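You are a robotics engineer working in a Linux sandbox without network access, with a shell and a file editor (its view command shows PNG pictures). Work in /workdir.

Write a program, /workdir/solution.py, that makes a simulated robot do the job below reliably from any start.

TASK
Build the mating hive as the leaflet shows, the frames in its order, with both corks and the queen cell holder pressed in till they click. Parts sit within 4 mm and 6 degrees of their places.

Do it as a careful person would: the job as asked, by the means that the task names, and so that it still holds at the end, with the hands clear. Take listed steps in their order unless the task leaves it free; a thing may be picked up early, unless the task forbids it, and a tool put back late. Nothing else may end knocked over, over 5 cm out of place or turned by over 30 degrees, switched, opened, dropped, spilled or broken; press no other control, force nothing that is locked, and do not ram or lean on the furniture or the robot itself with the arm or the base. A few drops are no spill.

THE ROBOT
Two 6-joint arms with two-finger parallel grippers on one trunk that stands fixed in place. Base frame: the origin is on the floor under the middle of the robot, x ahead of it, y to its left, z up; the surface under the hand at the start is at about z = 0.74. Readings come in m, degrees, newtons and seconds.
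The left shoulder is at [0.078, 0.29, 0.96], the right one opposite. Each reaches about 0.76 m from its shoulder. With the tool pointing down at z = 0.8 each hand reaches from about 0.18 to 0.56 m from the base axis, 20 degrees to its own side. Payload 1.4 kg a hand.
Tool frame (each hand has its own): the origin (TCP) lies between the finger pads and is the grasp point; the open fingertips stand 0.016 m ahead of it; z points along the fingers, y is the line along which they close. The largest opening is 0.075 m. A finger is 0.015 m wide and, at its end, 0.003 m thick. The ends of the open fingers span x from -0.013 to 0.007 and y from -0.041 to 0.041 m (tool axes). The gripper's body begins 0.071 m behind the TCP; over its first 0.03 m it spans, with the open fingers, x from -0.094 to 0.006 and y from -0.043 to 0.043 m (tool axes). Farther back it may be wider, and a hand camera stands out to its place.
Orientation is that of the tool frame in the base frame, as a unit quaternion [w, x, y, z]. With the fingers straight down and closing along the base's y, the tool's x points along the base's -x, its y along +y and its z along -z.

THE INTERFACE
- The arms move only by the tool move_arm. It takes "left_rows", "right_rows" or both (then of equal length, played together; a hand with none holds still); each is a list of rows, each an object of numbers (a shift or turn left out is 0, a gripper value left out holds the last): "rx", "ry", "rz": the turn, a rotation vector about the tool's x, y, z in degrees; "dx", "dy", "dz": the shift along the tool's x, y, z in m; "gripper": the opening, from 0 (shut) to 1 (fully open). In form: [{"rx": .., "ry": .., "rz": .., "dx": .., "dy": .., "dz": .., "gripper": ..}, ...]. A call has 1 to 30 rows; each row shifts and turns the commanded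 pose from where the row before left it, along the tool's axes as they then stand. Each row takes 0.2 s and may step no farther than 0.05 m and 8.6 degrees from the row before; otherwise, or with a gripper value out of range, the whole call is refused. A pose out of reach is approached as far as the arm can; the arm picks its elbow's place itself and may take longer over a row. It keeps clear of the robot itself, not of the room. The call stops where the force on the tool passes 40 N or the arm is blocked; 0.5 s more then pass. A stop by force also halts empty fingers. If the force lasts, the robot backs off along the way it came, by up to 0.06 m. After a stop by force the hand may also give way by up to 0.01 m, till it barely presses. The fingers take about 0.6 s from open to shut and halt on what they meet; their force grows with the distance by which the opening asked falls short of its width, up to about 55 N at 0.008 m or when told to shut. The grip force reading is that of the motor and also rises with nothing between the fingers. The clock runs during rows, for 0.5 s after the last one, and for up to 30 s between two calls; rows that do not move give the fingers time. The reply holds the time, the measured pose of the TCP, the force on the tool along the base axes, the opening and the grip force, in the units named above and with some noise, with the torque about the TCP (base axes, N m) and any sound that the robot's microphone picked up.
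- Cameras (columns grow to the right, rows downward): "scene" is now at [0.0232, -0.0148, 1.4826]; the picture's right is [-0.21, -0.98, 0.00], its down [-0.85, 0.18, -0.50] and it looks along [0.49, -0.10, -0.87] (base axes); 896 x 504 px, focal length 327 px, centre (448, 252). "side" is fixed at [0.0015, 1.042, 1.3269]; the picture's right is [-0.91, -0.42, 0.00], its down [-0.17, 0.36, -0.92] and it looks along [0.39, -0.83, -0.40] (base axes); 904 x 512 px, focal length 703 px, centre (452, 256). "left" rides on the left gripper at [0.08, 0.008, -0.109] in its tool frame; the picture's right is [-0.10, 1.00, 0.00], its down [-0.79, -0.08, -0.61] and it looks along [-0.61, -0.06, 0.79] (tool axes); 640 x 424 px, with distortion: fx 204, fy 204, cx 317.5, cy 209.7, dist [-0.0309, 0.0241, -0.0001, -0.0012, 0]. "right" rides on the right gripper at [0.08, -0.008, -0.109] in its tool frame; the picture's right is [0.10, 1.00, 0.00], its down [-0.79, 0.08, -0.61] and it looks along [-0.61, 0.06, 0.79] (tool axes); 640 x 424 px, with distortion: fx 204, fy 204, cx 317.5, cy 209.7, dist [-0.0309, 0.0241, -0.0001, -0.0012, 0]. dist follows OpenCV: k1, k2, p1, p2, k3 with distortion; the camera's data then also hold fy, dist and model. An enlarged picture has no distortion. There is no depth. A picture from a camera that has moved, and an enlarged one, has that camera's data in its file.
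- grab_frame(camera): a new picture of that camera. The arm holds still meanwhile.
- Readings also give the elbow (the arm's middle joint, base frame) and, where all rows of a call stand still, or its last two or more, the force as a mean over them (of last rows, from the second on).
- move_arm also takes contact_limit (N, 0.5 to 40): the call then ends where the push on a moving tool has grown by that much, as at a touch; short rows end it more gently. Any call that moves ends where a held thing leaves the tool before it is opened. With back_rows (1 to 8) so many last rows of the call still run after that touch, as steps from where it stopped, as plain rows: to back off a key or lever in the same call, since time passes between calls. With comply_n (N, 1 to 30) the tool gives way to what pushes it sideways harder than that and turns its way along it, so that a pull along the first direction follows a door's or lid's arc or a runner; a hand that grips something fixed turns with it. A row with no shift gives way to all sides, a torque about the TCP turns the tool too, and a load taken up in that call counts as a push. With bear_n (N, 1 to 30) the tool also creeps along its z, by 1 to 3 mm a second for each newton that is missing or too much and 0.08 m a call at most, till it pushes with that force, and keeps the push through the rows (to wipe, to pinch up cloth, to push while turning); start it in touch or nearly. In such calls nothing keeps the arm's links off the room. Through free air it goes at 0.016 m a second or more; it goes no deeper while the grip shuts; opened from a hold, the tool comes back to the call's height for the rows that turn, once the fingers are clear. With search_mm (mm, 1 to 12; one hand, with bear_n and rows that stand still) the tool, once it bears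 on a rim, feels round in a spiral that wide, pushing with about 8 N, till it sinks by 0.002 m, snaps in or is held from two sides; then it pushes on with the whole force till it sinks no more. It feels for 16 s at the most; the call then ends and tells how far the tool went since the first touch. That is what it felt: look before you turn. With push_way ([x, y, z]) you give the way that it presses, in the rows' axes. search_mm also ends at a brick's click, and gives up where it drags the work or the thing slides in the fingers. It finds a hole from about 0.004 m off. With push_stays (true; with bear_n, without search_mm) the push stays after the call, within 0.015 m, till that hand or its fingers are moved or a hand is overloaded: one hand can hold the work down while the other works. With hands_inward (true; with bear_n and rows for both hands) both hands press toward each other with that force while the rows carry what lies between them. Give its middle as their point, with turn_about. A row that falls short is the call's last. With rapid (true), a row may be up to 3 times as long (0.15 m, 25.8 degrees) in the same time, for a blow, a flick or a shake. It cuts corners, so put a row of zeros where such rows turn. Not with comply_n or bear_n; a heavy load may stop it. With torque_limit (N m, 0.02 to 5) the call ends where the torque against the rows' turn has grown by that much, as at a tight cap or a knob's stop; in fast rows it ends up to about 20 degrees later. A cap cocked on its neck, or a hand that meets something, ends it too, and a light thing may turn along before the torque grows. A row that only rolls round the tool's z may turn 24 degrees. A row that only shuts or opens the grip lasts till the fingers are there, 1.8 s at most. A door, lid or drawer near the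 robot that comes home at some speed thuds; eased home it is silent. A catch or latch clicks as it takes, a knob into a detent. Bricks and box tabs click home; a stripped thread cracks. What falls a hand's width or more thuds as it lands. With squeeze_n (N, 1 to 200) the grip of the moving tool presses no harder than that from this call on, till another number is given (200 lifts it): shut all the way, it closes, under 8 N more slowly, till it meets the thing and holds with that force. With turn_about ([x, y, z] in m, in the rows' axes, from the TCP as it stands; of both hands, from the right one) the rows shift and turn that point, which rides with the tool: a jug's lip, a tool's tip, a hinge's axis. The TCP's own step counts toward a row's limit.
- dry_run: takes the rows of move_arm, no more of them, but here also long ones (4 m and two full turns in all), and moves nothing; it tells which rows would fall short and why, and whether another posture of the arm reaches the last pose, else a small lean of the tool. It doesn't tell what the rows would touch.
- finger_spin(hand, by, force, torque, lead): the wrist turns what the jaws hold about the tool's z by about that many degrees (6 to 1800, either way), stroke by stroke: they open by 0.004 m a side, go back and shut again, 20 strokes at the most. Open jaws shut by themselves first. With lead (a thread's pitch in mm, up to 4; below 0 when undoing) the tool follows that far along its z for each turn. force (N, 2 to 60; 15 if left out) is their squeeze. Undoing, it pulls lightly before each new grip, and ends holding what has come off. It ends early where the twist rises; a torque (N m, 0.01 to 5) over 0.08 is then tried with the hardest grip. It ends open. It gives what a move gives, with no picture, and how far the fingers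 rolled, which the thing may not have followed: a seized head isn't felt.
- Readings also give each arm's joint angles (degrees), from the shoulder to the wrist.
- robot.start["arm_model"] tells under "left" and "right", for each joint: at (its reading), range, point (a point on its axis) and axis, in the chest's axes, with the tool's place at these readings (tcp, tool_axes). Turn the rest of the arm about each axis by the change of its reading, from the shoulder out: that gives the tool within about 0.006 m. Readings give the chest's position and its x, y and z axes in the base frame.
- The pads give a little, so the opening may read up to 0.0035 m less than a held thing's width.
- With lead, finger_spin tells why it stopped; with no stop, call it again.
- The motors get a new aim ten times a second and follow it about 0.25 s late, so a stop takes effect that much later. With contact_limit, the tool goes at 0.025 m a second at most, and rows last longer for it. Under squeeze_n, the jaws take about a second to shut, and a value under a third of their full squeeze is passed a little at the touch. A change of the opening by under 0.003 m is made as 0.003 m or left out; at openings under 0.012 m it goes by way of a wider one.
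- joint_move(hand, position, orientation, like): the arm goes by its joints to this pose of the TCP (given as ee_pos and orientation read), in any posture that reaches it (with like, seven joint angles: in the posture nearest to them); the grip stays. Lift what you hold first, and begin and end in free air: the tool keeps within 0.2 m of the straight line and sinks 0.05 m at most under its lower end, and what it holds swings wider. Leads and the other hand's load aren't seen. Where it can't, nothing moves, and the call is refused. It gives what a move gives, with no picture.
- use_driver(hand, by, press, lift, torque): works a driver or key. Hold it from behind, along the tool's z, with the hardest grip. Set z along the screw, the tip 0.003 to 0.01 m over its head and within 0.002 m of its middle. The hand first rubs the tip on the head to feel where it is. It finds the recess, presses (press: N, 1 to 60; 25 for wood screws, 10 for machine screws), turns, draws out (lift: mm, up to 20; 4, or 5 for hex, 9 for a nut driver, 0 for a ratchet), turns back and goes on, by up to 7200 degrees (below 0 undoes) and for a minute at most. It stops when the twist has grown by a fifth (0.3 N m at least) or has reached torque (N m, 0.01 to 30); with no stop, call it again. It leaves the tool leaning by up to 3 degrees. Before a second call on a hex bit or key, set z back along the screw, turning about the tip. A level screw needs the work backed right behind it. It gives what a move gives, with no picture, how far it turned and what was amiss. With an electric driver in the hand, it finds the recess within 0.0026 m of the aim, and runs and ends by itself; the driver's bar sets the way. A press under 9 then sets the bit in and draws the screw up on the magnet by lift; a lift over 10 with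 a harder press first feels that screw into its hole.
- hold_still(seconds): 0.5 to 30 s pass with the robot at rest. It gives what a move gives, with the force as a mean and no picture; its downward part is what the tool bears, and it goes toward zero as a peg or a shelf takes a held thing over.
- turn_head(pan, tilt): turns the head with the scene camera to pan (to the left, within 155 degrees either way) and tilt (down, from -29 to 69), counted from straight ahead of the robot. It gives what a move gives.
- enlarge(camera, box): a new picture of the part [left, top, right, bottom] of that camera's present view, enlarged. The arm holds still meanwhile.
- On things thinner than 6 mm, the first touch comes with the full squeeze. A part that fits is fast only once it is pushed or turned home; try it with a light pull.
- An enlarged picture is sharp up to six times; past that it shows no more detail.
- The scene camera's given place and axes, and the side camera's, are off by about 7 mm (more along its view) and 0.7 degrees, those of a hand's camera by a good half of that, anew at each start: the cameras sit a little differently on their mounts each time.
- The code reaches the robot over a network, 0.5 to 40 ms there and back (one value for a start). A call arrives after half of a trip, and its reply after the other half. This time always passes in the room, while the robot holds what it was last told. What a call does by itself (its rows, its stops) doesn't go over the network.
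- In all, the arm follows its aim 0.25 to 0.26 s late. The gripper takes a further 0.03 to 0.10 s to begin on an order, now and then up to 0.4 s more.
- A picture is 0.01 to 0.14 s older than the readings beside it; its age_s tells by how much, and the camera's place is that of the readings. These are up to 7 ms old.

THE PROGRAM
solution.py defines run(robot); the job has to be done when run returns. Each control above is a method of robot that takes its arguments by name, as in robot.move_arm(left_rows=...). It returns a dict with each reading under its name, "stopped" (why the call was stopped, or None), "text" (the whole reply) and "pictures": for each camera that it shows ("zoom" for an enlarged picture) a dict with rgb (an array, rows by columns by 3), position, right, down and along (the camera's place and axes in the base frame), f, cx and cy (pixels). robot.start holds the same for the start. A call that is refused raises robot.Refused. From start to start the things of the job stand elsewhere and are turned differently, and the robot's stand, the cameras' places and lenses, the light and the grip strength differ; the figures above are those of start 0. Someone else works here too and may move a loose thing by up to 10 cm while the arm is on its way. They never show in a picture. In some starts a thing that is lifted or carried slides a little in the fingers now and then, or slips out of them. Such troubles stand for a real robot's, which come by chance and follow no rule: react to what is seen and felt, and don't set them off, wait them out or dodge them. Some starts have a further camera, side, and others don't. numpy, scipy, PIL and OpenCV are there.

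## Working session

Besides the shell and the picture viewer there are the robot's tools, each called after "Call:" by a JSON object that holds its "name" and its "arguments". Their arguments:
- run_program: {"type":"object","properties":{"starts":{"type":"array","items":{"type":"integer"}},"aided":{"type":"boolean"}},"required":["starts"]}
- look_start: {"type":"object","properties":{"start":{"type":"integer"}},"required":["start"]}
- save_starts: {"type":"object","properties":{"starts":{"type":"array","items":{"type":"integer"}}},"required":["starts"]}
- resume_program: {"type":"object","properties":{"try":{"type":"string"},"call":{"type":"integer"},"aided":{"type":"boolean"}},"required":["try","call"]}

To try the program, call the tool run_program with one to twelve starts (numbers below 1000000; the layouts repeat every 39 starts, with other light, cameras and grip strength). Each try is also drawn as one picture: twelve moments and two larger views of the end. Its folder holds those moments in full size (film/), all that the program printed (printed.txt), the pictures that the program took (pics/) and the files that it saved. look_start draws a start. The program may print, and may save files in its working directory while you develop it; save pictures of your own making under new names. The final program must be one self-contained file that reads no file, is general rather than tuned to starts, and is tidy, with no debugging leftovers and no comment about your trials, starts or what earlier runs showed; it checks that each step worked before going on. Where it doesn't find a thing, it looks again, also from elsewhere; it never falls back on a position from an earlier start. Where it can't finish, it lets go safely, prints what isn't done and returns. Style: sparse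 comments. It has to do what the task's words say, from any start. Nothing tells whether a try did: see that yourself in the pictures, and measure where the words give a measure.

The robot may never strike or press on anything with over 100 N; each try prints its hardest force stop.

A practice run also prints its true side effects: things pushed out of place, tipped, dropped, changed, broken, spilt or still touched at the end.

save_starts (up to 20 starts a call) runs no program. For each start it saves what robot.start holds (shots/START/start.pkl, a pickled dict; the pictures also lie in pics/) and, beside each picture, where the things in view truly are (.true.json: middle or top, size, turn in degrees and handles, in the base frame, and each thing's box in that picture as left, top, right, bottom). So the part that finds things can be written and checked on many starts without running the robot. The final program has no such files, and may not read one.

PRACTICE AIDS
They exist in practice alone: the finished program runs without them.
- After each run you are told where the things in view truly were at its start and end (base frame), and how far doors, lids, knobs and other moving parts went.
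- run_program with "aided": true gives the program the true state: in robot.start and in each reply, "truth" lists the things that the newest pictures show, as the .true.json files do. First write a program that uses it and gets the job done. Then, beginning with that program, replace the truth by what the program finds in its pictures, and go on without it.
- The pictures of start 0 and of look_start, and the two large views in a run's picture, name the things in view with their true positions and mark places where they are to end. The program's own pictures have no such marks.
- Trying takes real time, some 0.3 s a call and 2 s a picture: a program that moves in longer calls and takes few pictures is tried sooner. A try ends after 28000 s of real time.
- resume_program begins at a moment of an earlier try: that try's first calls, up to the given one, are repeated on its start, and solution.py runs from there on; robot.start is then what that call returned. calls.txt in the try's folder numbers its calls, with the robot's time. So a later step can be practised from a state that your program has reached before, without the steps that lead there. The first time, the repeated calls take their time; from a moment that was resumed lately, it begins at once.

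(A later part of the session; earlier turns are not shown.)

```bash
cd /workdir; cat src/f_world.py src/g_hand.py
```

```text
# ---------------------------------------------------------------- the job and the things on the table

FRAME_ORDER = ['feeder', 'honey frame', 'dark frame', 'dark frame', 'dark frame', 'honey frame', 'wax frame', 'dummy']
BAR_PAINT = {'feeder': 'green', 'honey frame': 'yellow', 'dark frame': 'red', 'wax frame': 'white', 'dummy': 'blue'}
ENTRANCE, VENT, CROWN = at(125, 0, 24) @ turn(Z, 90), at(-125, 0, 24) @ turn(Z, -90), at(0, 0, 116)

# The leaflet's steps: each part and its place in the hive, whose x points to the landing board.
STEPS = ([('side wall', at(0, 57, 24)), ('side wall', at(0, -57, 24)), ('vent wall', VENT), ('entrance wall', ENTRANCE),
          ('vent slide', VENT @ at(0, -7.2, 0)), ('entrance slide', ENTRANCE @ at(0, -7.2, 0))]
         + [(name, at(28 * k - 98, 0, 36) @ turn(Z, 90)) for k, name in enumerate(FRAME_ORDER)]
         + [('crown board', CROWN), ('cork', CROWN @ at(-84, 0, 0.2)), ('cork', CROWN @ at(84, 0, 0.2)),
            ('holder', CROWN @ at(0, 0, 6)), ('roof', at(0, 0, 104))])

# How far above its place a part is clear of what guides it (mm), and the turns that leave it the same.
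DEPTH = {'side wall': 104, 'vent wall': 104, 'entrance wall': 104, 'vent slide': 36, 'entrance slide': 36, 'crown board': 12,
         'cork': 6, 'holder': 23, 'roof': 24, **dict.fromkeys(BAR_PAINT, 80)}
GATE = {'holder': 6, **dict.fromkeys(BAR_PAINT, 12)}
PRESSED, ROUND = ('cork', 'holder'), ('cork', 'holder', 'crown board')
PARENT = {'vent slide': 'vent wall', 'entrance slide': 'entrance wall', 'cork': 'crown board', 'holder': 'crown board'}
TURNS = {'side wall': 2, 'crown board': 2, 'roof': 2, 'cork': 12, 'holder': 12, **dict.fromkeys(BAR_PAINT, 2)}


def alike(name, T):
    n = TURNS.get(name, 1)
    return [T @ turn(Z, 360 * k / n) for k in range(n)]


def way_in(name):
    return [Z * (DEPTH[name] + 8) * s * MM for s in ((0.5, 1) if DEPTH[name] > 30 else (1,))]


def way_out(thing):
    lift = 84 if thing.base and thing.base.name == 'rack' else 30
    return way_in(thing.name) if thing.base and thing.base.name == 'hive' else [Z * lift * MM]


def slack(thing):
    """The ways in which a thing may be off from where it is thought to be."""
    if thing.base is not None:
        play = {'stand': ((2.5, 0.6, 0.1), (1.2, 0.1, 0.4)), 'rack': ((1.5, 2, 0.2), (1.5, 0.1, 1))}
        return leeway(*play.get(thing.base.name, ((0.6, 0.6, 0.2 if thing.home else 2), (0.4, 0.4, 0.3))), thing.T)
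    if thing.name not in DEPTH:
        return leeway((2.5, 2.5, 0.2), (0.03, 0.03, 0.7))
    level = thing.T[2, 2] > 0.999 and thing.sure
    return leeway((3, 3, 0.3), (0.2, 0.2, 1.5)) if level else leeway((3, 3, 1.5), (4, 4, 4))


RACK_SLOTS = [at(0, 36 * k - 126, 12) for k in range(8)]
STAND_SLOTS = [('side wall', at(0, 50, 8)), ('side wall', at(0, 98, 8)), ('entrance wall', at(62, 0, 8)), ('vent wall', at(-62, 0, 8))]
ANY_FRAME = frame_shape('any', [block(102, 15, (68, 80), 'any'), block(88, 14, (0, 68), 'comb')])
TOP_BAR = {name: frame_shape(paint, [block(102, 20 if name == 'feeder' else 15, (68, 80), paint)]) for name, paint in BAR_PAINT.items()}
PLATFORM = Thing('platform', Shape([block((-150, 172), 950, (810, 832), 'black')]), np.eye(4))
WALL = Shape([block((0, 1000), (-300, 0), (1690, 1700), 'black')])

FLAT = [Y, -Y]
SLIDE_RESTS = [(0, 1, .4), (0, 1, -.1), -Y, X, -X, (.8, .6, .2), (-.8, .6, .2)]
RESTS = {'entrance slide': SLIDE_RESTS, 'vent slide': SLIDE_RESTS, 'holder': [(1, 0, .2)], 'cork': [Z, X]}


def rests(name, fallen=False):
    """The ways in which a thing may lie on the table."""
    ups = RESTS.get(name, [Z])
    if fallen and ('wall' in name or name in BAR_PAINT):
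        ups = [Z] + FLAT
    if fallen and name in PRESSED:
        ups = ups + [-Z]
    return [[Thing(name, SHAPES[name], lying(SHAPES[name], up))] for up in ups]


def filled(name, content):
    return [[Thing(name, SHAPES[name], np.eye(4))] + [Thing(n, SHAPES.get(n, ANY_FRAME), T) for n, T in content]]


def upright(T, z=None):
    return pose((T[0, 3], T[1, 3], T[2, 3] if z is None else z), turn(Z, yaw_of(T)))


class World:
    """What is known of the things on the table."""

    def __init__(self):
        self.things, self.ghosts = [], []
        self.level, self.table = np.eye(4), np.zeros((0, 2))

    def __getitem__(self, name):
        return next((t for t in self.things if t.name == name), None)

    def known(self, but=()):
        return [t for t in self.things if t.T is not None and t not in but]

    def room(self, but=(), step=None):
        """The room as it is, or as it will be when the step with that part's name begins."""
        things = self.known(but)
        if step is not None:
            done = list(itertools.takewhile(lambda s: s[0] != step, STEPS))
            things = [t for t in things if t.name not in dict(done)] + [Thing(n, SHAPES[n], self['hive'].T @ T) for n, T in done]
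        edge = min([-0.7] + [t.corners[:, 1].min() for t in self.known()]) - 0.02
        return Room(things + [PLATFORM] + [Thing('wall', WALL, pose(Y * edge))])

    def top(self):
        """The sides of the part of the table that things have been seen to stand on."""
        self.table = np.vstack([self.table] + [t.corners[:, :2] for t in self.known() if t.centre[2] < 0.82 and t.sure])
        hull = ConvexHull(self.table)
        self.table = self.table[hull.vertices]
        return hull.equations

    def family(self, thing):
        base = thing.base or thing
        return [base] + [t for t in self.known() if t.base is base]

    def add(self, things):
        for t in things[1:]:
            t.base = things[0]
        self.things += things

    def survey(self, view):
        """Finds the big things in a picture of the whole table and levels the camera by them."""
        colours = Colours(view, [PLATFORM])
        facing = lambda x: np.sin(x[:, 2]) < -0.85
        for groups, allowed, least in ((rests('roof'), anywhere, 0.6), (rests('crown board'), anywhere, 0.6), (rests('hive'), anywhere, 0.6),
                                       (filled('stand', STAND_SLOTS), anywhere, 0.65), (rests('leaflet'), facing, 0.3),
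                                       (filled('rack', [('', T) for T in RACK_SLOTS]), anywhere, 0.5)):
            if self[groups[0][0].name] is None:
                merit, things = find(colours, groups, self.known() + [PLATFORM], allowed, good=max(least + 0.25, 0.75))
                if merit > least:
                    self.add(self.read_rack(colours, things[0]) if things[0].name == 'rack' else things)
            colours.cover(self.known())
        bases = [t for t in self.known() if t.base is None]
        for base in bases:
            eye = view.T[:3, 3]
            foot = eye + (base.T[:3, 3] - eye) * (TABLE_Z - eye[2]) / (base.T[2, 3] - eye[2])
            self.move(base, pose(foot, upright(base.T)))
        for wide, slack in ((True, 3), (False, 3), (False, 2)):
            unknowns = [Unknown([view], view.T[:3, 3], leeway((0, 0, 7), (0.5, 0.5, 0)))]
            unknowns += [Unknown(self.family(b), b.centre, leeway((slack, slack, 0), (0, 0, 0.5))) for b in bases]
            fit([view], [t for t in self.known() if t.name != 'leaflet'], [PLATFORM], unknowns, 120, wide)
        self.level = inv(view.told) @ view.T

    def review(self, view):
        """Checks the known things against a new picture of the whole table, and finds again what has moved."""
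        def fits(kin, ways):
            before = [t.T for t in kin]
            shares = fit([view], kin, self.known(kin) + [PLATFORM], [Unknown(kin, kin[0].centre, ways)], 200, tries=2)
            good = merit_of(shares) > 0.55 or sum(n for _, n in shares.values()) < 20 and kin[0].sure
            if not good or gap(before[0], kin[0].T)[0] < 3 * MM:
                for t, T in zip(kin, before):
                    t.T = T
            return good

        for base in [t for t in self.known() if t.base is None and t.name != 'leaflet']:
            kin = self.family(base)
            if not fits(kin, leeway((4, 4, 0), (0, 0, 2))):
                if base.name in DEPTH:
                    self.things.remove(base)
                else:
                    self.trace(view, base, [PLATFORM])
        for part in [t for t in self.known() if t.base is not None and not t.sure]:
            part.sure = fits([part], leeway((2, 1, 1), (1, 1, 1), part.T))
            if not part.sure:
                self.things.remove(part)
        self.search(view, fallen=True)

    def trace(self, view, base, hiders):
        """Looks for a thing, with all that it holds, near where it was."""
        kin = self.family(base)
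        origin, hiders = inv(upright(base.T, TABLE_Z)), self.known(kin) + hiders
        merit, found = find(Colours(view, hiders), [[Thing(t.name, t.shape, origin @ t.T) for t in kin]], hiders, around(base.centre, 0.15))
        if merit > 0.6:
            self.move(base, found[0].T)
        return merit > 0.6

    def move(self, base, T):
        M = T @ inv(base.T)
        for t in self.family(base):
            t.T = M @ t.T

    @staticmethod
    def read_rack(colours, rack):
        """Tells the frames in the rack by the paint of their top bars, and which slots are empty."""
        like = np.zeros((len(RACK_SLOTS), len(FRAME_ORDER)))
        for k, slot in enumerate(RACK_SLOTS):
            bar = colours.index(carry(rack.T @ slot, [(x * MM, 0, 0.08) for x in range(-48, 49, 2)]))
            like[k] = [np.percentile(colours.like(PAINTS.index(BAR_PAINT[name])).ravel()[bar], 70) for name in FRAME_ORDER]
        things = [rack]
        for k, n in zip(*linear_sum_assignment(-np.log(like + 0.003))):
            frame = Thing(FRAME_ORDER[n], SHAPES[FRAME_ORDER[n]], rack.T @ RACK_SLOTS[k])
            bar = Thing('bar', TOP_BAR[frame.name], frame.T)
            if merit_of(fit([colours.view], [bar], [rack], [Unknown([bar], bar.centre, leeway((1.5, 1.5, 0), (0, 0, 1)))], 200)) > 0.25:
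                things.append(frame)
        return things

    def missing(self):
        names = [name for name, _ in STEPS] + ['tray']
        for t in self.known():
            if t.name in names:
                names.remove(t.name)
        return names

    def search(self, view, hiders=(), fallen=False):
        """Looks in a picture for the loose parts that aren't known yet, and takes the plainest first."""
        hiders = [PLATFORM] + list(hiders)
        colours = Colours(view, self.known() + hiders)
        ghosts = np.array(self.ghosts + [np.zeros(3)])[:, :2]
        found = {}

        def allowed(x):
            return anywhere(x) & (np.linalg.norm(x[:, None, :2] - ghosts, axis=2).min(1) > 0.012)

        while self.missing():
            for name in self.missing():
                if name not in found:
                    lean = 10 if 'slide' in name else 0.5 if name == 'tray' else 4 if name in PRESSED or fallen else 0.5
                    found[name] = find(colours, rests(name, fallen), self.known() + hiders, allowed, lean)
            merit, things = found.pop(max(self.missing(), key=lambda n: found[n][0]))
            if merit < 0.5:
                break
            thing = things[0]
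            thing.sure, thing.T = merit > 0.72, Room(self.known()).settled(thing, view.T[:3, 3])
            self.add(things)
            colours.cover(things)
            found = {n: f for n, f in found.items() if f[1] is None
                     or np.linalg.norm(f[1][0].centre - thing.centre) > thing.shape.radius + f[1][0].shape.radius}

    def nooks(self, eye):
        """Spots on the table where a part may lie, those that can't be seen from eye first."""
        spots = np.array(list(itertools.product(np.arange(0.18, 0.76, 0.016), np.arange(-0.8, 0.5, 0.016), [TABLE_Z + 0.008])))
        top, room = self.top(), self.room()
        spots = spots[np.all(spots[:, :2] @ top[:, :2].T + top[:, 2] < 0.06, 1) & room.over(spots[:, None], 1)]
        return spots, np.where(room.shows(eye, spots + 0.006 * unit(eye - spots.mean(0)) * (-1, -1, 0)), 0.02, 1)


# ---------------------------------------------------------------- the gripper and the room that it moves in

def blade(rings, s):
    """A finger, from rings of (z, x of its back, thickness)."""
    return Shape([Solid([(x, s * (y + 0.25), z) for z, back, thick in pair for x in (back, 6) for y in (0, thick)], 'black')
                  for pair in zip(rings, rings[1:])])


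FINGER_FACE = {s: blade(((15.6, -5.7, 2.45), (0, -19.6, 5.3), (-11.5, -26.1, 7.4), (-30, -38.7, 15.2), (-50, -60, 23.5)), s) for s in BOTH}
FINGER = {s: blade(((16, -6, 2.6), (-11.5, -33, 7.6), (-28, -51, 15), (-48, -93, 24), (-71, -95, 28)), s) for s in BOTH}
PALM = Shape([block((-95, 7), 90, (-101, -68), 'black'), peg(-44, 0, ((60, -166), (60, -101)), 'black')])
LENS = Shape([block((-15, 60), 24, (-136, -118), 'black'), block((60, 96), 44, (-142, -104), 'black')])


def gripper(T, width, fingers=FINGER):
    return [Thing('finger', fingers[s], T @ pose(Y * s * width / 2)) for s in BOTH] + [Thing('palm', PALM, T)]


def dots(shape, least, growth):
    """Points on a shape's surface, the farther from the origin the sparser, and their spacing."""
    rng = np.random.default_rng(0)
    pts = [shape.corners, shape.pts]
    for s in shape.hard:
        inner = np.sum(s.corners[rng.integers(len(s.corners), size=(3000, 3))] * rng.dirichlet(np.ones(3), 3000)[..., None], 1)
        pts.append(inner[s.depth(inner) > -1e-4])
    pts = np.vstack(pts)
    pace = least * MM + growth * np.linalg.norm(pts, axis=1)
    free, keep = np.ones(len(pts), bool), []
    while free.any():
        keep.append(free.argmax())
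        free &= np.linalg.norm(pts - pts[keep[-1]], axis=1) > pace[keep[-1]]
    return pts[keep], pace[keep]


class Hull:
    """Points on the gripper, which follow its opening."""

    def __init__(self, least, growth):
        finger, rest = dots(FINGER[1], least, growth), dots(Shape(PALM.hard + LENS.hard), least, growth)
        self.pts = np.vstack([finger[0], finger[0] * (1, -1, 1), rest[0]])
        self.size = np.concatenate([finger[1], finger[1], rest[1]])
        self.side = np.repeat([0.5, -0.5, 0], [len(finger[0]), len(finger[0]), len(rest[0])])

    def at(self, T, width):
        T = np.asarray(T)
        local = self.pts + (np.broadcast_to(width, len(T))[:, None] * self.side)[..., None] * Y
        return local @ T[:, :3, :3].transpose(0, 2, 1) + T[:, None, :3, 3]


FINE, COARSE = Hull(4, 0.14), Hull(7, 0.26)


def placed(Ts, pts):
    return pts @ Ts[:, :3, :3].transpose(0, 2, 1) + Ts[:, None, :3, 3]


def eyes_of(Ts):
    return placed(Ts, np.array([[0.08, 0, -0.109]]))[:, 0]


def limbs(p):
    """Middles of balls of 5 cm radius round the arm's links, from the foot to the wrist."""
    steps = [(1, 2, s) for s in np.linspace(0, 1, 6)] + [(2, 3, s) for s in np.linspace(0.2, 1, 5)] + [(3, 4, 0.9)]
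    return np.stack([p[:, 0] - 0.05 * Z] + [p[:, a] * (1 - s) + p[:, b] * s for a, b, s in steps], 1)


def balls(chain, q, width, load=np.zeros((0, 3))):
    """The whole arm and its load as balls: middles (n by k by 3) and radii."""
    T, points = chain.forward(q)
    return np.hstack([limbs(points), COARSE.at(T, width), placed(T, load)]), np.r_[np.full(13, 0.05), 0.45 * COARSE.size, np.full(len(load), 0.004)]


def apart(a, ra, b, rb):
    """The least gap between two sets of balls, for each of n cases."""
    a, b = a.astype(np.float32), b.astype(np.float32)
    square = np.sum(a * a, -1)[..., None] + np.sum(b * b, -1)[..., None, :] - 2 * a @ np.swapaxes(b, -1, -2)
    return (np.sqrt(np.maximum(square, 0)) - np.add.outer(ra, rb).astype(np.float32)).min((-1, -2))


MAST = np.array([(-0.01, 0, z) for z in np.arange(0.85, 1.5, 0.05)]), np.full(13, 0.05)


class Room:
    """The height of what stands on the table, also grown by some margins, in a grid of millimetres."""

    LOW, CELLS = np.array([0.1, -0.95]), np.array([850, 1550])
    MARGINS = (1, 4, 10, 22, 46)
    GRADES = ((0, 1), (1, 2), (2, 2), (3, 3))

    def __init__(self, things):
        height = np.full(self.CELLS, 0, np.uint16)
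        for thing in things:
            for solid in thing.shape.hard:
                corners = carry(thing.T, solid.corners)
                (a, b), (c, d) = self.cell(corners.min(0)), self.cell(corners.max(0)) + 1
                n = solid.planes[:, :3] @ thing.T[:3, :3].T
                x, y = (np.arange(a, c) * MM + self.LOW[0])[:, None], np.arange(b, d) * MM + self.LOW[1]
                top, bottom = np.full((c - a, d - b), corners[:, 2].max()), np.full((c - a, d - b), -1.0)
                for (nx, ny, nz), e in zip(n, solid.planes[:, 3] - n @ thing.T[:3, 3]):
                    z = -(nx * x + ny * y + e) / (nz if abs(nz) > 1e-6 else 1e-6)
                    top, bottom = (np.minimum(top, z), bottom) if nz > -1e-6 else (top, np.maximum(bottom, z))
                height[a:c, b:d] = np.maximum(height[a:c, b:d], np.where(top >= bottom, (top - TABLE_Z).clip(0) * 1e4, 0))
        self.height = height
        self.maps = np.array([cv2.dilate(height, np.ones((2 * round(0.85 * r) + 1,) * 2)) + 10 * r for r in self.MARGINS])

    def cell(self, p):
        return ((p[..., :2] - self.LOW) / MM + 0.5).astype(np.int32).clip(0, self.CELLS - 1)

    def over(self, pts, margin):
        """Whether all points of each set are clear, by the margin with that index."""
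        c = self.cell(pts)
        return np.all((pts[..., 2] - TABLE_Z) * 1e4 > self.maps[margin, c[..., 0], c[..., 1]], -1)

    def bare(self, pts):
        c = self.cell(pts)
        return np.all(self.maps[2, c[..., 0], c[..., 1]] == 10 * self.MARGINS[2], -1)

    def shows(self, eyes, spots):
        """Whether the lines of sight from eyes to spots are free."""
        way = eyes - spots
        way = way * np.minimum(1, 0.16 / way[..., 2:].clip(MM))
        return self.over((spots + 3 * MM * Z)[..., None, :] + way[..., None, :] * np.linspace(0.07, 1, 24)[:, None], 0)

    def settled(self, thing, eye):
        """The thing's lowest pose along the line of sight that is free of the table and of low things."""
        shifts = np.outer(np.arange(-15, 16) * MM, unit(eye - thing.centre))
        pts = carry(thing.T, thing.shape.pts) + shifts[:, None]
        ground = np.min([self.height[tuple(self.cell(pts + d).T)].T for d in 2 * MM * np.array([X, -X, Y, -Y])], 0) * 1e-4
        free = np.all(pts[..., 2] > TABLE_Z - 0.4 * MM + np.where(ground < 0.035, ground, 0), 1)
        return shifted(thing.T, shifts[free.argmax()]) if free.any() else thing.T

    def clear(self, chain, q, width, grade, load=None):
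        """Whether the arm, and points that it carries, are clear of the things and the robot at joint angles q."""
        T, points = chain.forward(q)
        arm = limbs(points)
        grades = np.array(self.GRADES)[np.broadcast_to(grade, len(T))]
        good = self.over(FINE.at(T, width), grades[:, (FINE.pts[:, 2] < -0.008).astype(int)]) & self.over(arm[:, 5:], 4)
        if load is not None:
            good &= self.over(placed(T, load), grades[:, :1])
        i = np.flatnonzero(good)
        hull = COARSE.at(T[i], np.broadcast_to(width, len(T))[i])
        if load is not None:
            hull = np.hstack([hull, placed(T[i], load)])
        size = np.full(hull.shape[1], 0.012)
        good[i] = ((apart(hull, size, arm[i, :8], np.full(8, 0.05)) > 0) & (apart(hull, size, *MAST) > 0.01)
                   & (apart(arm[i, 4:], np.full(9, 0.05), *MAST) > 0))
        return good
```

```bash
cd /workdir; cat src/h_plan.py src/i_arm.py
```

```text
# ---------------------------------------------------------------- grips and plans

def round_spots(z, width):
    return [((0, 0, z), (np.cos(a), np.sin(a), 0), width, 8, 0) for a in np.arange(6) * np.pi / 6]


def frame_spots(body):
    return ([((x, 0, z), Y, body, 4.5, abs(x) / 60 + (z - 74) / 6) for x in range(-42, 43, 14) for z in (74, 77.5)]
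            + [((56 * s, 0, 74), axis, width, 4.5, 2.5) for s in BOTH for axis, width in ((Y, 10), (Z, 12))])


def end_spots(*across):
    return ([((x, 0, 82), Y, 10, 7, abs(x) / 40) for x in (-32, -16, 0, 16, 32)]
            + [((37 * s, 0, z), Y, 10, 7, 1) for s in BOTH for z in (12, 50)] + [((0, -11.5, z), X, 48, 5, 2) for z in (18, 30)]
            + [((x * s, 0, z), X, width, 7, 2) for s in BOTH for x, z, width in across])


SLIDE_SPOTS = ([((0, -11, 54), X, 13.8, 6, 0), ((0, -11, 54), Z, 16, 6, 0.3), ((0, 0, 31), Z, 62, 5, 1.5)]
               + [((0, 0, z), X, 36, 7, 0.8) for z in (12, 26, 40, 54)]
               + [((x, 0, z), Y, 3, 7, 0.3) for x, z in ((0, 9), (9, 12), (-9, 12), (10, 30), (-10, 30))])

# Where a part can be pinched: the point, the line of closing, the width, the room left beside each finger and a cost.
SPOTS = {
    'side wall': ([((28 * k, 0, 83), Y, 10, 7, abs(k) * 0.5) for k in range(-3, 4)]
                  + [((28 * k, 0, z), X, 16.4, 3.3, 1.5 + abs(k) * 0.4 + (z - 85) / 3) for k in range(-3, 4) for z in (85, 86.5, 88)]
                  + [((103 * s, 0, 50), Y, 10, 7, 2) for s in BOTH] + [((x, 0, 11), Y, 10, 7, 1) for x in (-50, 0, 50)]),
    'entrance wall': end_spots((30.25, 4, 34.5)), 'vent wall': end_spots((29.25, 27, 36.5)),
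    'entrance slide': SLIDE_SPOTS, 'vent slide': SLIDE_SPOTS, 'feeder': frame_spots(20),
    **dict.fromkeys(('honey frame', 'dark frame', 'wax frame', 'dummy'), frame_spots(15)),
    'crown board': [((42 * s, 0, 22), (np.cos(a), np.sin(a), 0), 18, 8, 2 * np.sin(a) ** 2) for s in BOTH for a in np.arange(6) * np.pi / 6],
    'cork': round_spots(14, 24) + [((0, 0, 10.4), Z, 20.8, 8, 1)], 'holder': round_spots(8.5, 21.6),
    'roof': [((x, 0, 62), Y, 20, 9, abs(x) / 30) for x in range(-60, 61, 20)],
}
WEIGHT = {'side wall': 1.0, 'entrance wall': 0.5, 'vent wall': 0.5, 'crown board': 0.9, 'roof': 2.0, **dict.fromkeys(BAR_PAINT, 0.4)}
SMALL = ('entrance slide', 'vent slide', 'cork', 'holder')
STAND_OFF = 35


class Holds:
    """Ways to hold a part: tool poses in its frame, the widths, the openings that clear it, and costs."""

    def __init__(self, G, width, opening, cost):
        self.G, self.width, self.opening, self.cost = np.asarray(G), np.asarray(width), np.asarray(opening), np.asarray(cost, float)

    def __len__(self):
        return len(self.cost)

    def __getitem__(self, i):
        return Holds(self.G[i], self.width[i], self.opening[i], self.cost[i])

    def plus(self, cost):
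        """Those that stay possible with an added cost, the cheapest first."""
        total = self.cost + cost
        return Holds(self.G, self.width, self.opening, total)[np.argsort(total)[:np.isfinite(total).sum()]]


@functools.cache
def grips(name):
    shape, rows = SHAPES[name], []
    for point, axis, width, room, cost in SPOTS[name]:
        first = tool_pose(np.array(point) * MM, -Z if axis[2] == 0 else Y, np.array(axis))
        manners = [(4, room, 0), (8.5, room, 0.4), (12, room, 0.7)] + [(13.5, 3.5, 2)] * (name in SMALL)
        for flip, angle, (depth, room, fine) in itertools.product((0, 180), range(0, 360, 15), manners):
            rows.append((first @ turn(Y, angle) @ turn(Z, flip) @ at(0, 0, -depth), width * MM, (width + 2 * room) * MM, cost + fine))
    holds = Holds(*zip(*rows))
    pts = np.hstack([FINE.at(holds.G, holds.width + 3 * MM), FINE.at(holds.G, holds.opening), FINE.at(holds.G @ at(0, 0, -15), holds.opening)])
    near = np.all((pts > shape.low - MM) & (pts < shape.high + MM), -1)
    hit = np.zeros(near.shape, bool)
    hit[near] = np.min([s.depth(pts[near]) for s in shape.hard], 0) < 0.9 * MM
    return holds[~hit.any(1)]


@functools.cache
def outline(name):
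    return dots(SHAPES[name], 12, 0)[0]


@functools.cache
def stations():
    """Poses in mid air at which a part may pass from hand to hand."""
    rng = np.random.default_rng(0)
    n = 3000
    S = np.tile(np.eye(4), (n, 1, 1))
    lean = Rotation.from_rotvec(rng.standard_normal((n, 3)) * rng.choice([0.15, 0.5, 2], (n, 1)))
    S[:, :3, :3] = (lean * Rotation.from_rotvec(np.outer(rng.uniform(0, 2 * np.pi, n), Z))).as_matrix()
    S[:, :3, 3] = rng.uniform((0.28, -0.12, 0.92), (0.48, 0.12, 1.08), (n, 3))
    return S


class Plan:
    """The next thing to do with a part: the hold to take on it, and then where to bring it."""

    def __init__(self, cost=np.inf, chain=None, hold=None, kind=None, S=None, taker=None, take=None):
        self.cost, self.chain, self.hold, self.kind, self.S, self.taker, self.take = cost, chain, hold, kind, S, taker, take
        self.then = None


def cheapest(plans):
    return min(plans, key=lambda p: p.cost, default=Plan())


def some_of(holds):
    """For each arm, a mixed choice of its better holds."""
    return [(c, h[np.argsort(h.cost + np.random.default_rng(0).uniform(0, 2, len(h)))[:40]]) for c, h in holds.items()]


class Planner:
    """Finds a way to bring a part to one of its places, directly, from hand to hand or by way of the table."""

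    def __init__(self, chains, room, name, places, way_in, top):
        self.chains, self.room, self.name, self.places, self.way_in, self.top = chains, room, name, np.array(places), way_in, top

    def strain(self, chain, holds, S, way):
        """The joints along a way and at the stand-off, and the cost of reach and weight, for pairs of holds and poses."""
        T = S @ holds.G
        Ts = np.stack([T, T @ at(0, 0, -STAND_OFF / 2), T @ at(0, 0, -STAND_OFF)] + [pose(d) @ T for d in way], 1)
        q, room = chain.solve(Ts)
        q, room = q.reshape(len(T), -1, 6), room.reshape(len(T), -1).min(1)
        lever = (S[:, :3, :3] @ (SHAPES[self.name].centre - holds.G[:, :3, 3])[..., None])[..., 0]
        twist = np.abs(np.sum(np.cross(lever, Z) * T[:, :3, 1], 1)) * WEIGHT.get(self.name, 0)
        cost = 0.25 * (16 - room).clip(0) ** 2 / 12 + twist / 0.03 + 1.2 * (1 + T[:, 2, 2])
        return q, np.where((room > 3) & (np.abs(q - q[:, :1]).max((1, 2)) < 60), cost, np.inf)

    def rate(self, chain, holds, poses, way):
        """The cost of each hold (rows) on the part at each pose (columns)."""
        i, j = np.indices((len(holds), len(poses))).reshape(2, -1)
        if not len(i):
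            return np.zeros((len(holds), len(poses)))
        q, cost = self.strain(chain, holds[i], poses[j], way)
        for grade, fine in ((0, np.inf), (1, 1.0)):
            left = np.flatnonzero(np.isfinite(cost))
            for k in range(q.shape[1]):
                good = self.room.clear(chain, q[left, k], (holds.opening if k < 3 else holds.width)[i[left]], grade)
                cost[left[~good]] += fine
                left = left[good]
        left = np.flatnonzero(np.isfinite(cost))
        T = poses[j[left]] @ holds.G[i[left]]
        cost[left] += 2.0 * ~self.room.shows(eyes_of(T @ at(0, 0, -STAND_OFF)), T[:, :3, 3])
        return cost.reshape(len(holds), -1)

    def direct(self, chain, holds):
        cost = holds.cost[:, None] + self.rate(chain, holds, self.places, self.way_in)
        if not len(holds):
            return Plan()
        i, j = np.unravel_index(cost.argmin(), cost.shape)
        return Plan(cost[i, j], chain, holds[i], 'place', self.places[j])

    def hand_over(self, giver, gives, taker, takes, enough=5):
        marks = np.array([(0, 0, 5), (-44, 0, -100), (-44, 0, -140), (75, 0, -120), (-45, 0, -50)]) * MM, np.array([7, 48, 34, 24, 26]) * MM
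        i, j = np.nonzero(apart(placed(gives.G, marks[0])[:, None], marks[1], placed(takes.G, marks[0])[None], marks[1]) > 0)
        plans = []
        for k in np.argsort(gives.cost[i] + takes.cost[j])[:1500]:
            give, take = gives[i[k]], takes[j[k]]
            for hull, share in ((COARSE, 0.15), (FINE, 0.3)):
                a, b = [hull.at([h.G, h.G @ at(0, 0, -22)], h.opening).reshape(-1, 3) for h in (give, take)]
                spare = apart(a, np.tile(share * hull.size, 2), b, np.tile(share * hull.size, 2)) / MM
                if spare < 2:
                    break
            else:
                plans.append(self.meet(giver, give, taker, take))
                plans[-1].cost += max(0, 10 - spare) / 4
                if sum(np.isfinite(p.cost) for p in plans) >= enough or len(plans) > 10 * enough:
                    break
        return cheapest(plans)

    def meet(self, giver, give, taker, take):
        S = stations() @ pose(-SHAPES[self.name].centre)
        qs, cost = [], 4 + give.cost + take.cost + (1 - S[:, 2, 2]) * WEIGHT.get(self.name, 0)
        for chain, hold in ((giver, give), (taker, take)):
            q, c = self.strain(chain, hold[None], S, ())
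            qs.append(q)
            cost = cost + 0.5 * c
        k = np.argsort(cost)[:30]
        k = k[np.isfinite(cost[k])]
        for chain, hold, q in zip((giver, taker), (give, take), qs):
            k = k[self.room.clear(chain, q[k, 0], hold.opening, 3, carry(inv(hold.G), outline(self.name)))]
            k = k[self.room.clear(chain, q[k, 2], hold.opening, 3)]
        if len(k):
            (a, ra), (b, rb) = balls(giver, qs[0][k, 0], give.opening), balls(taker, qs[1][k, 0], take.opening)
            k = k[np.minimum(apart(a[:, :13], ra[:13], b, rb), apart(a, ra, b[:, :13], rb[:13])) > 0.03]
        return Plan(cost[k[0]], giver, give, 'hand over', S[k[0]], taker, take) if len(k) else Plan()

    def by_table(self, starts, ends, rest):
        rng = np.random.default_rng(0)
        S = np.array([pose((*rng.uniform((0.23, -0.55), (0.55, 0.45)), TABLE_Z), turn(Z, rng.uniform(0, 360))) @ rest for _ in range(2500)])
        pts = placed(S, outline(self.name))
        S = S[self.room.bare(pts) & np.all(pts[..., :2] @ self.top[:, :2].T + self.top[:, 2] < 0, (1, 2))]
        S = S[np.argsort(np.abs(S[:, 1, 3]) + rng.uniform(0, 0.4, len(S)))[:150]]
        up = [0.03 * Z]
        after = np.min([(h.cost[:, None] + self.rate(c, h, S, up)).min(0, initial=np.inf) for c, h in some_of(ends)], 0)
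        S, after = S[np.argsort(after)[:60]], np.sort(after)[:60]
        plans = []
        for chain, holds in some_of(starts):
            cost = 5 + 2 * ('wall' in self.name) + holds.cost[:, None] + self.rate(chain, holds, S, up) + after
            if cost.size:
                i, j = np.unravel_index(cost.argmin(), cost.shape)
                plans.append(Plan(cost[i, j], chain, holds[i], 'set down', S[j]))
        return cheapest(plans)

    def picks(self, T, way_out):
        every = grips(self.name)
        return {c: every.plus(self.rate(c, every, T[None], way_out)[:, 0]) for c in self.chains}

    def plan(self, starts):
        """The best plan that begins with one of these holds, listed by arm."""
        best = cheapest(self.direct(c, h[:150]) for c, h in starts.items())
        least = min((h.cost[0] for h in starts.values() if len(h)), default=np.inf)
        if best.cost <= least + 5:
            return best
        every = grips(self.name)
        ends = {c: every.plus(self.rate(c, every, self.places, self.way_in).min(1)) for c in self.chains}
        other = dict(zip(self.chains, self.chains[::-1]))
        plans = [best]
        if 'slide' not in self.name:
            plans.append(self.by_table(starts, ends, rests(self.name)[0][0].T))
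        if self.name not in ('crown board', 'roof', 'cork', 'holder'):
            plans += [self.hand_over(c, h, other[c], ends[other[c]]) for c, h in starts.items()]
        if not np.isfinite(cheapest(plans).cost):
            for c, holds in starts.items():
                plans += self.there_and_back(c, holds, other[c], every, ends[c])
        best = cheapest(plans)
        last = best.then or best
        if last.kind == 'hand over':
            last.then = self.direct(last.taker, last.take[None])
        return best

    def there_and_back(self, chain, holds, helper, every, ends):
        plans = []
        order = np.argsort(every.cost + np.random.default_rng(0).uniform(0, 1.5, len(every)))
        for k in order[:60 if len(holds) and len(ends) else 0]:
            first = self.hand_over(chain, holds[:40], helper, every[[k]], 1)
            if np.isfinite(first.cost):
                first.then = self.hand_over(helper, every[[k]], chain, ends[:60], 1)
                first.cost += first.then.cost
                plans += [first] * int(np.isfinite(first.cost))
            if len(plans) > 3:
                break
        return plans


# ---------------------------------------------------------------- moving an arm

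PARKED = np.array([-110.0, 0, 65, 85, 90, 0])
MARKS = np.array([(0, 0, 16), (-95, 0, -50), (95, 0, -130), (-44, 0, -166)]) * MM
STILL = {'dx': 0.0}


class Snag(Exception):
    """A step didn't go as it should."""


def route(chain, room, start, goal, width, load, other):
    """Joint angles to pass through on a clear way, which keeps the more distance the farther it is from its ends."""
    marks = np.vstack([MARKS, load[::max(1, len(load) // 8)]])
    ends = placed(chain.forward(np.array([start, goal]))[0], marks)

    def free(q, ease):
        T = chain.forward(q)[0]
        away = np.linalg.norm(placed(T, marks)[:, None] - ends, axis=-1).max(-1).min(-1) / ease
        grade = np.digitize(away, (0.025, 0.05, 0.09))
        good = room.clear(chain, q, width, grade, load if len(load) else None) & np.all((q > Q_LOW) & (q < Q_HIGH), 1)
        good[good] = apart(*balls(chain, q[good], width, load[::3]), *other) > np.array([-0.02, -0.005, 0.01, 0.03])[grade[good]]
        return good | (away < 0.008)

    def farthest(a, b, ease):
        """How much of the way from a to b is clear, from 0 to 1."""
        sweep = np.linalg.norm(np.diff(placed(chain.forward(np.linspace(a, b, 5))[0], marks), axis=0), axis=-1).max(1).sum()
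        s = np.linspace(0, 1, int(sweep / 0.009) + 3)
        for some in np.split(np.arange(1, len(s)), [4, 14, 40]):
            good = free(a + s[some, None] * (b - a), ease) if len(some) else np.ones(1, bool)
            if not good.all():
                return s[some[good.argmin()] - 1]
        return 1

    def length(path):
        return np.linalg.norm(np.diff(path, axis=0) * (1, 1, 0.8, 0.6, 0.5, 0.3), axis=-1).sum(0)

    def shortened(path, ease):
        k = next(k for k in range(len(path) - 1, 0, -1) if k == 1 or farthest(path[0], path[k], ease) == 1)
        return path[:1] + (shortened(path[k:], ease) if k < len(path) - 1 else path[k:])

    if farthest(start, goal, 1) == 1:
        return [start, goal]
    rng = np.random.default_rng(0)
    trees, found = ([[start]], [[goal]]), []
    for k in range(1500):
        ease = 1 + k // 300 * 0.6
        mine, theirs = trees[k % 2], trees[1 - k % 2]
        branch = mine[rng.integers(len(mine))]
        T, far = chain.forward(branch[-1])[0][0], rng.uniform(0.04, 0.14)
        if k % 6 < 2 or k < 8:
            step = Z * rng.uniform(0.2, 1) - T[:3, 2] * rng.uniform(0, 1) * (k > 1) + rng.normal(0, min(0.03 * k, 0.5), 3)
            aim = chain.solve(shifted(T, far * unit(step)))[0][0]
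        else:
            aim = branch[-1] + far * (rng.normal(0, 130, 6) - (0, 130, 0, 0, 0, 0)) + (theirs[0][0] - branch[-1]) * rng.uniform(-0.7, 0.7, 6).clip(0)
        share = farthest(branch[-1], aim, ease)
        if share > 0.2:
            mine.append(branch + [branch[-1] + (aim - branch[-1]) * share * 0.9])
            for match in sorted(theirs, key=lambda t: length([mine[-1][-1], t[-1]]) + 0.3 * length(t))[:2]:
                if farthest(mine[-1][-1], match[-1], ease) == 1:
                    found.append(shortened((mine[-1] + match[::-1])[::1 - 2 * (k % 2)], ease))
        if len(found) > 3 or found and k > 100:
            return min(found, key=length)
    raise Snag('no clear way for the %s arm' % chain.hand)


class Arm(Chain):
    """An arm: q is what its joints read, aim what they are told, T where its tool truly is, and load what it holds at G."""

    def __init__(self, robot, hand):
        super().__init__(hand)
        self.robot, self.other = robot, None
        self.q, self.load, self.G, self.lost, self.opening = None, None, None, False, 0.075
        self.note(robot.start)
        self.aim = self.q
        self.eye = inv(self.T) @ View(robot.start['pictures'][hand]).told

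    def note(self, reply):
        read = pose(reply[self.hand + '_ee_pos'], Rotation.from_quat(np.roll(reply[self.hand + '_orientation'], -1)).as_matrix())
        q = arm_solve(self.hand, read)[0][0]
        if self.q is not None and np.linalg.norm(q - self.q) > 0.1:
            self.travel(np.linalg.norm(q - self.q))
        self.q, self.width, self.force = q, reply[self.hand + '_gripper_width'], np.array(reply[self.hand + '_contact_force'])
        self.update()

    def update(self):
        self.T = self.forward(self.q)[0][0]
        if self.load is not None:
            self.load.T = self.T @ inv(self.G)

    def play(self, qs, extra=(STILL,), **options):
        """Sends the joints through qs, one row each. Returns what the robot said."""
        Ts = arm_chain(self.hand, np.vstack([self.aim, *qs]))[0]
        steps = [inv(a) @ b for a, b in zip(Ts, Ts[1:])]
        rows = [dict(zip(('dx', 'dy', 'dz', 'rx', 'ry', 'rz'), np.r_[D[:3, 3], np.degrees(rotvec(D))].tolist())) for D in steps] + list(extra)
        said, self.lost = '', False
        for some in np.array_split(np.arange(len(rows)), (len(rows) + 29) // 30):
            reply = self.robot.move_arm(**{self.hand + '_rows': [rows[i] for i in some]}, **options)
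            said += reply['text']
            self.note(reply)
            self.other.note(reply)
            if reply['stopped']:
                self.aim, self.lost = self.q, 'left the tool' in reply['stopped']
                raise Snag(reply['stopped'])
        self.aim = qs[-1] if len(qs) else self.aim
        return said

    def rows(self, qs, pace):
        """Thins out a dense path to rows of at most pace metres."""
        qs = np.asarray(qs)
        pts = placed(arm_chain(self.hand, qs)[0], np.vstack([np.eye(3), -np.eye(3)]) * 0.25)
        count = np.r_[0, np.cumsum(np.linalg.norm(np.diff(pts, axis=0), axis=-1).max(1) / pace + 1e-9)]
        ticks = np.linspace(0, count[-1], int(count[-1]) + 2)[1:]
        return list(np.column_stack([np.interp(ticks, count, joint) for joint in qs.T]))

    def shake(self, q, size):
        """Rows of a dying shake, which leaves the joints in the middle of their friction and play."""
        return [q + size * a * np.array([1, -0.7, 0.7, 1, 1, 1.3]) for a in np.repeat([1, -0.75, 0.55, -0.4, 0.27, -0.15, 0], 2) if size]

    def follow(self, nodes, shake):
        qs = []
        for a, b in zip(nodes, nodes[1:]):
            dense = np.linspace(a, b, 100)
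            pts = placed(arm_chain(self.hand, dense)[0], MARKS)
            rest = np.minimum(*[np.linalg.norm(pts - end, axis=-1).max(1) for end in pts[[0, -1]]])
            qs += self.rows(dense, np.minimum(0.012 + 0.3 * rest[1:], 0.033))
        self.play(qs + self.shake(qs[-1], shake))
        self.aim = self.q

    def line(self, T, pace):
        """Rows for a straight move of the aim to a true pose."""
        start = self.forward(self.aim)[0][0]
        qs, spare = self.solve([blend(start, T, s) for s in np.linspace(0, 1, 12)])
        if spare[-1] < -4 or np.abs(np.diff(qs, axis=0)).max() > 25:
            raise Snag('out of reach of the %s arm' % self.hand)
        return self.rows(np.vstack([self.aim, qs[1:]]), pace)

    def glide(self, T, pace=0.008, shake=0.0):
        qs = self.line(T, pace)
        self.play(qs + self.shake(qs[-1], shake))
        if shake:
            self.aim = self.q

    def grip(self, *widths):
        self.play([], [{'gripper': float(np.clip(w / 0.075, 0, 1))} for w in widths] + [STILL])

    def body(self):
        """The gripper and its load, as things that hide others."""
        return gripper(self.T, self.width) + [self.load] * (self.load is not None)

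    def carried(self):
        return np.zeros((0, 3)) if self.load is None else carry(inv(self.G), outline(self.load.name))

    def picture(self, pts, least=250):
        """An enlarged picture from the hand's camera that takes in these points."""
        lens = self.robot.start['pictures'][self.hand]
        size = np.array(lens['rgb'].shape[1::-1])
        local = carry(inv(self.T @ self.eye), pts)
        px = (local[:, :2] / local[:, 2:].clip(0.02) * lens['f'] + (lens['cx'], lens['cy'])).clip(0, size)
        half = size / 2 * np.clip(np.max((np.ptp(px, axis=0) + 40) / size), least / size[0], 0.96)
        middle = ((px.min(0) + px.max(0)) / 2).clip(half, size - half)
        view = View(self.robot.enlarge(camera=self.hand, box=[int(v) for v in (*middle - half, *middle + half)])['pictures']['zoom'])
        view.T = self.T @ self.eye
        return view

    def find_fingers(self):
        """Finds how the camera truly sits, from the outline of the open fingers."""
        view = self.picture(carry(self.T, np.array([(0, 55, 16), (0, -55, 16), (0, 0, -35)]) * MM))
        fingers, roots = gripper(self.T, self.width, FINGER_FACE)[:2], Thing('', Shape([block((-100, 8), 170, (-80, -40), 'black')]), self.T)
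        if merit_of(fit([view], fingers, [roots], [Unknown([view], view.T[:3, 3], leeway(3.2, 0.25))])) < 0.7:
            return False
        self.eye = inv(self.T) @ view.T
        return True
```

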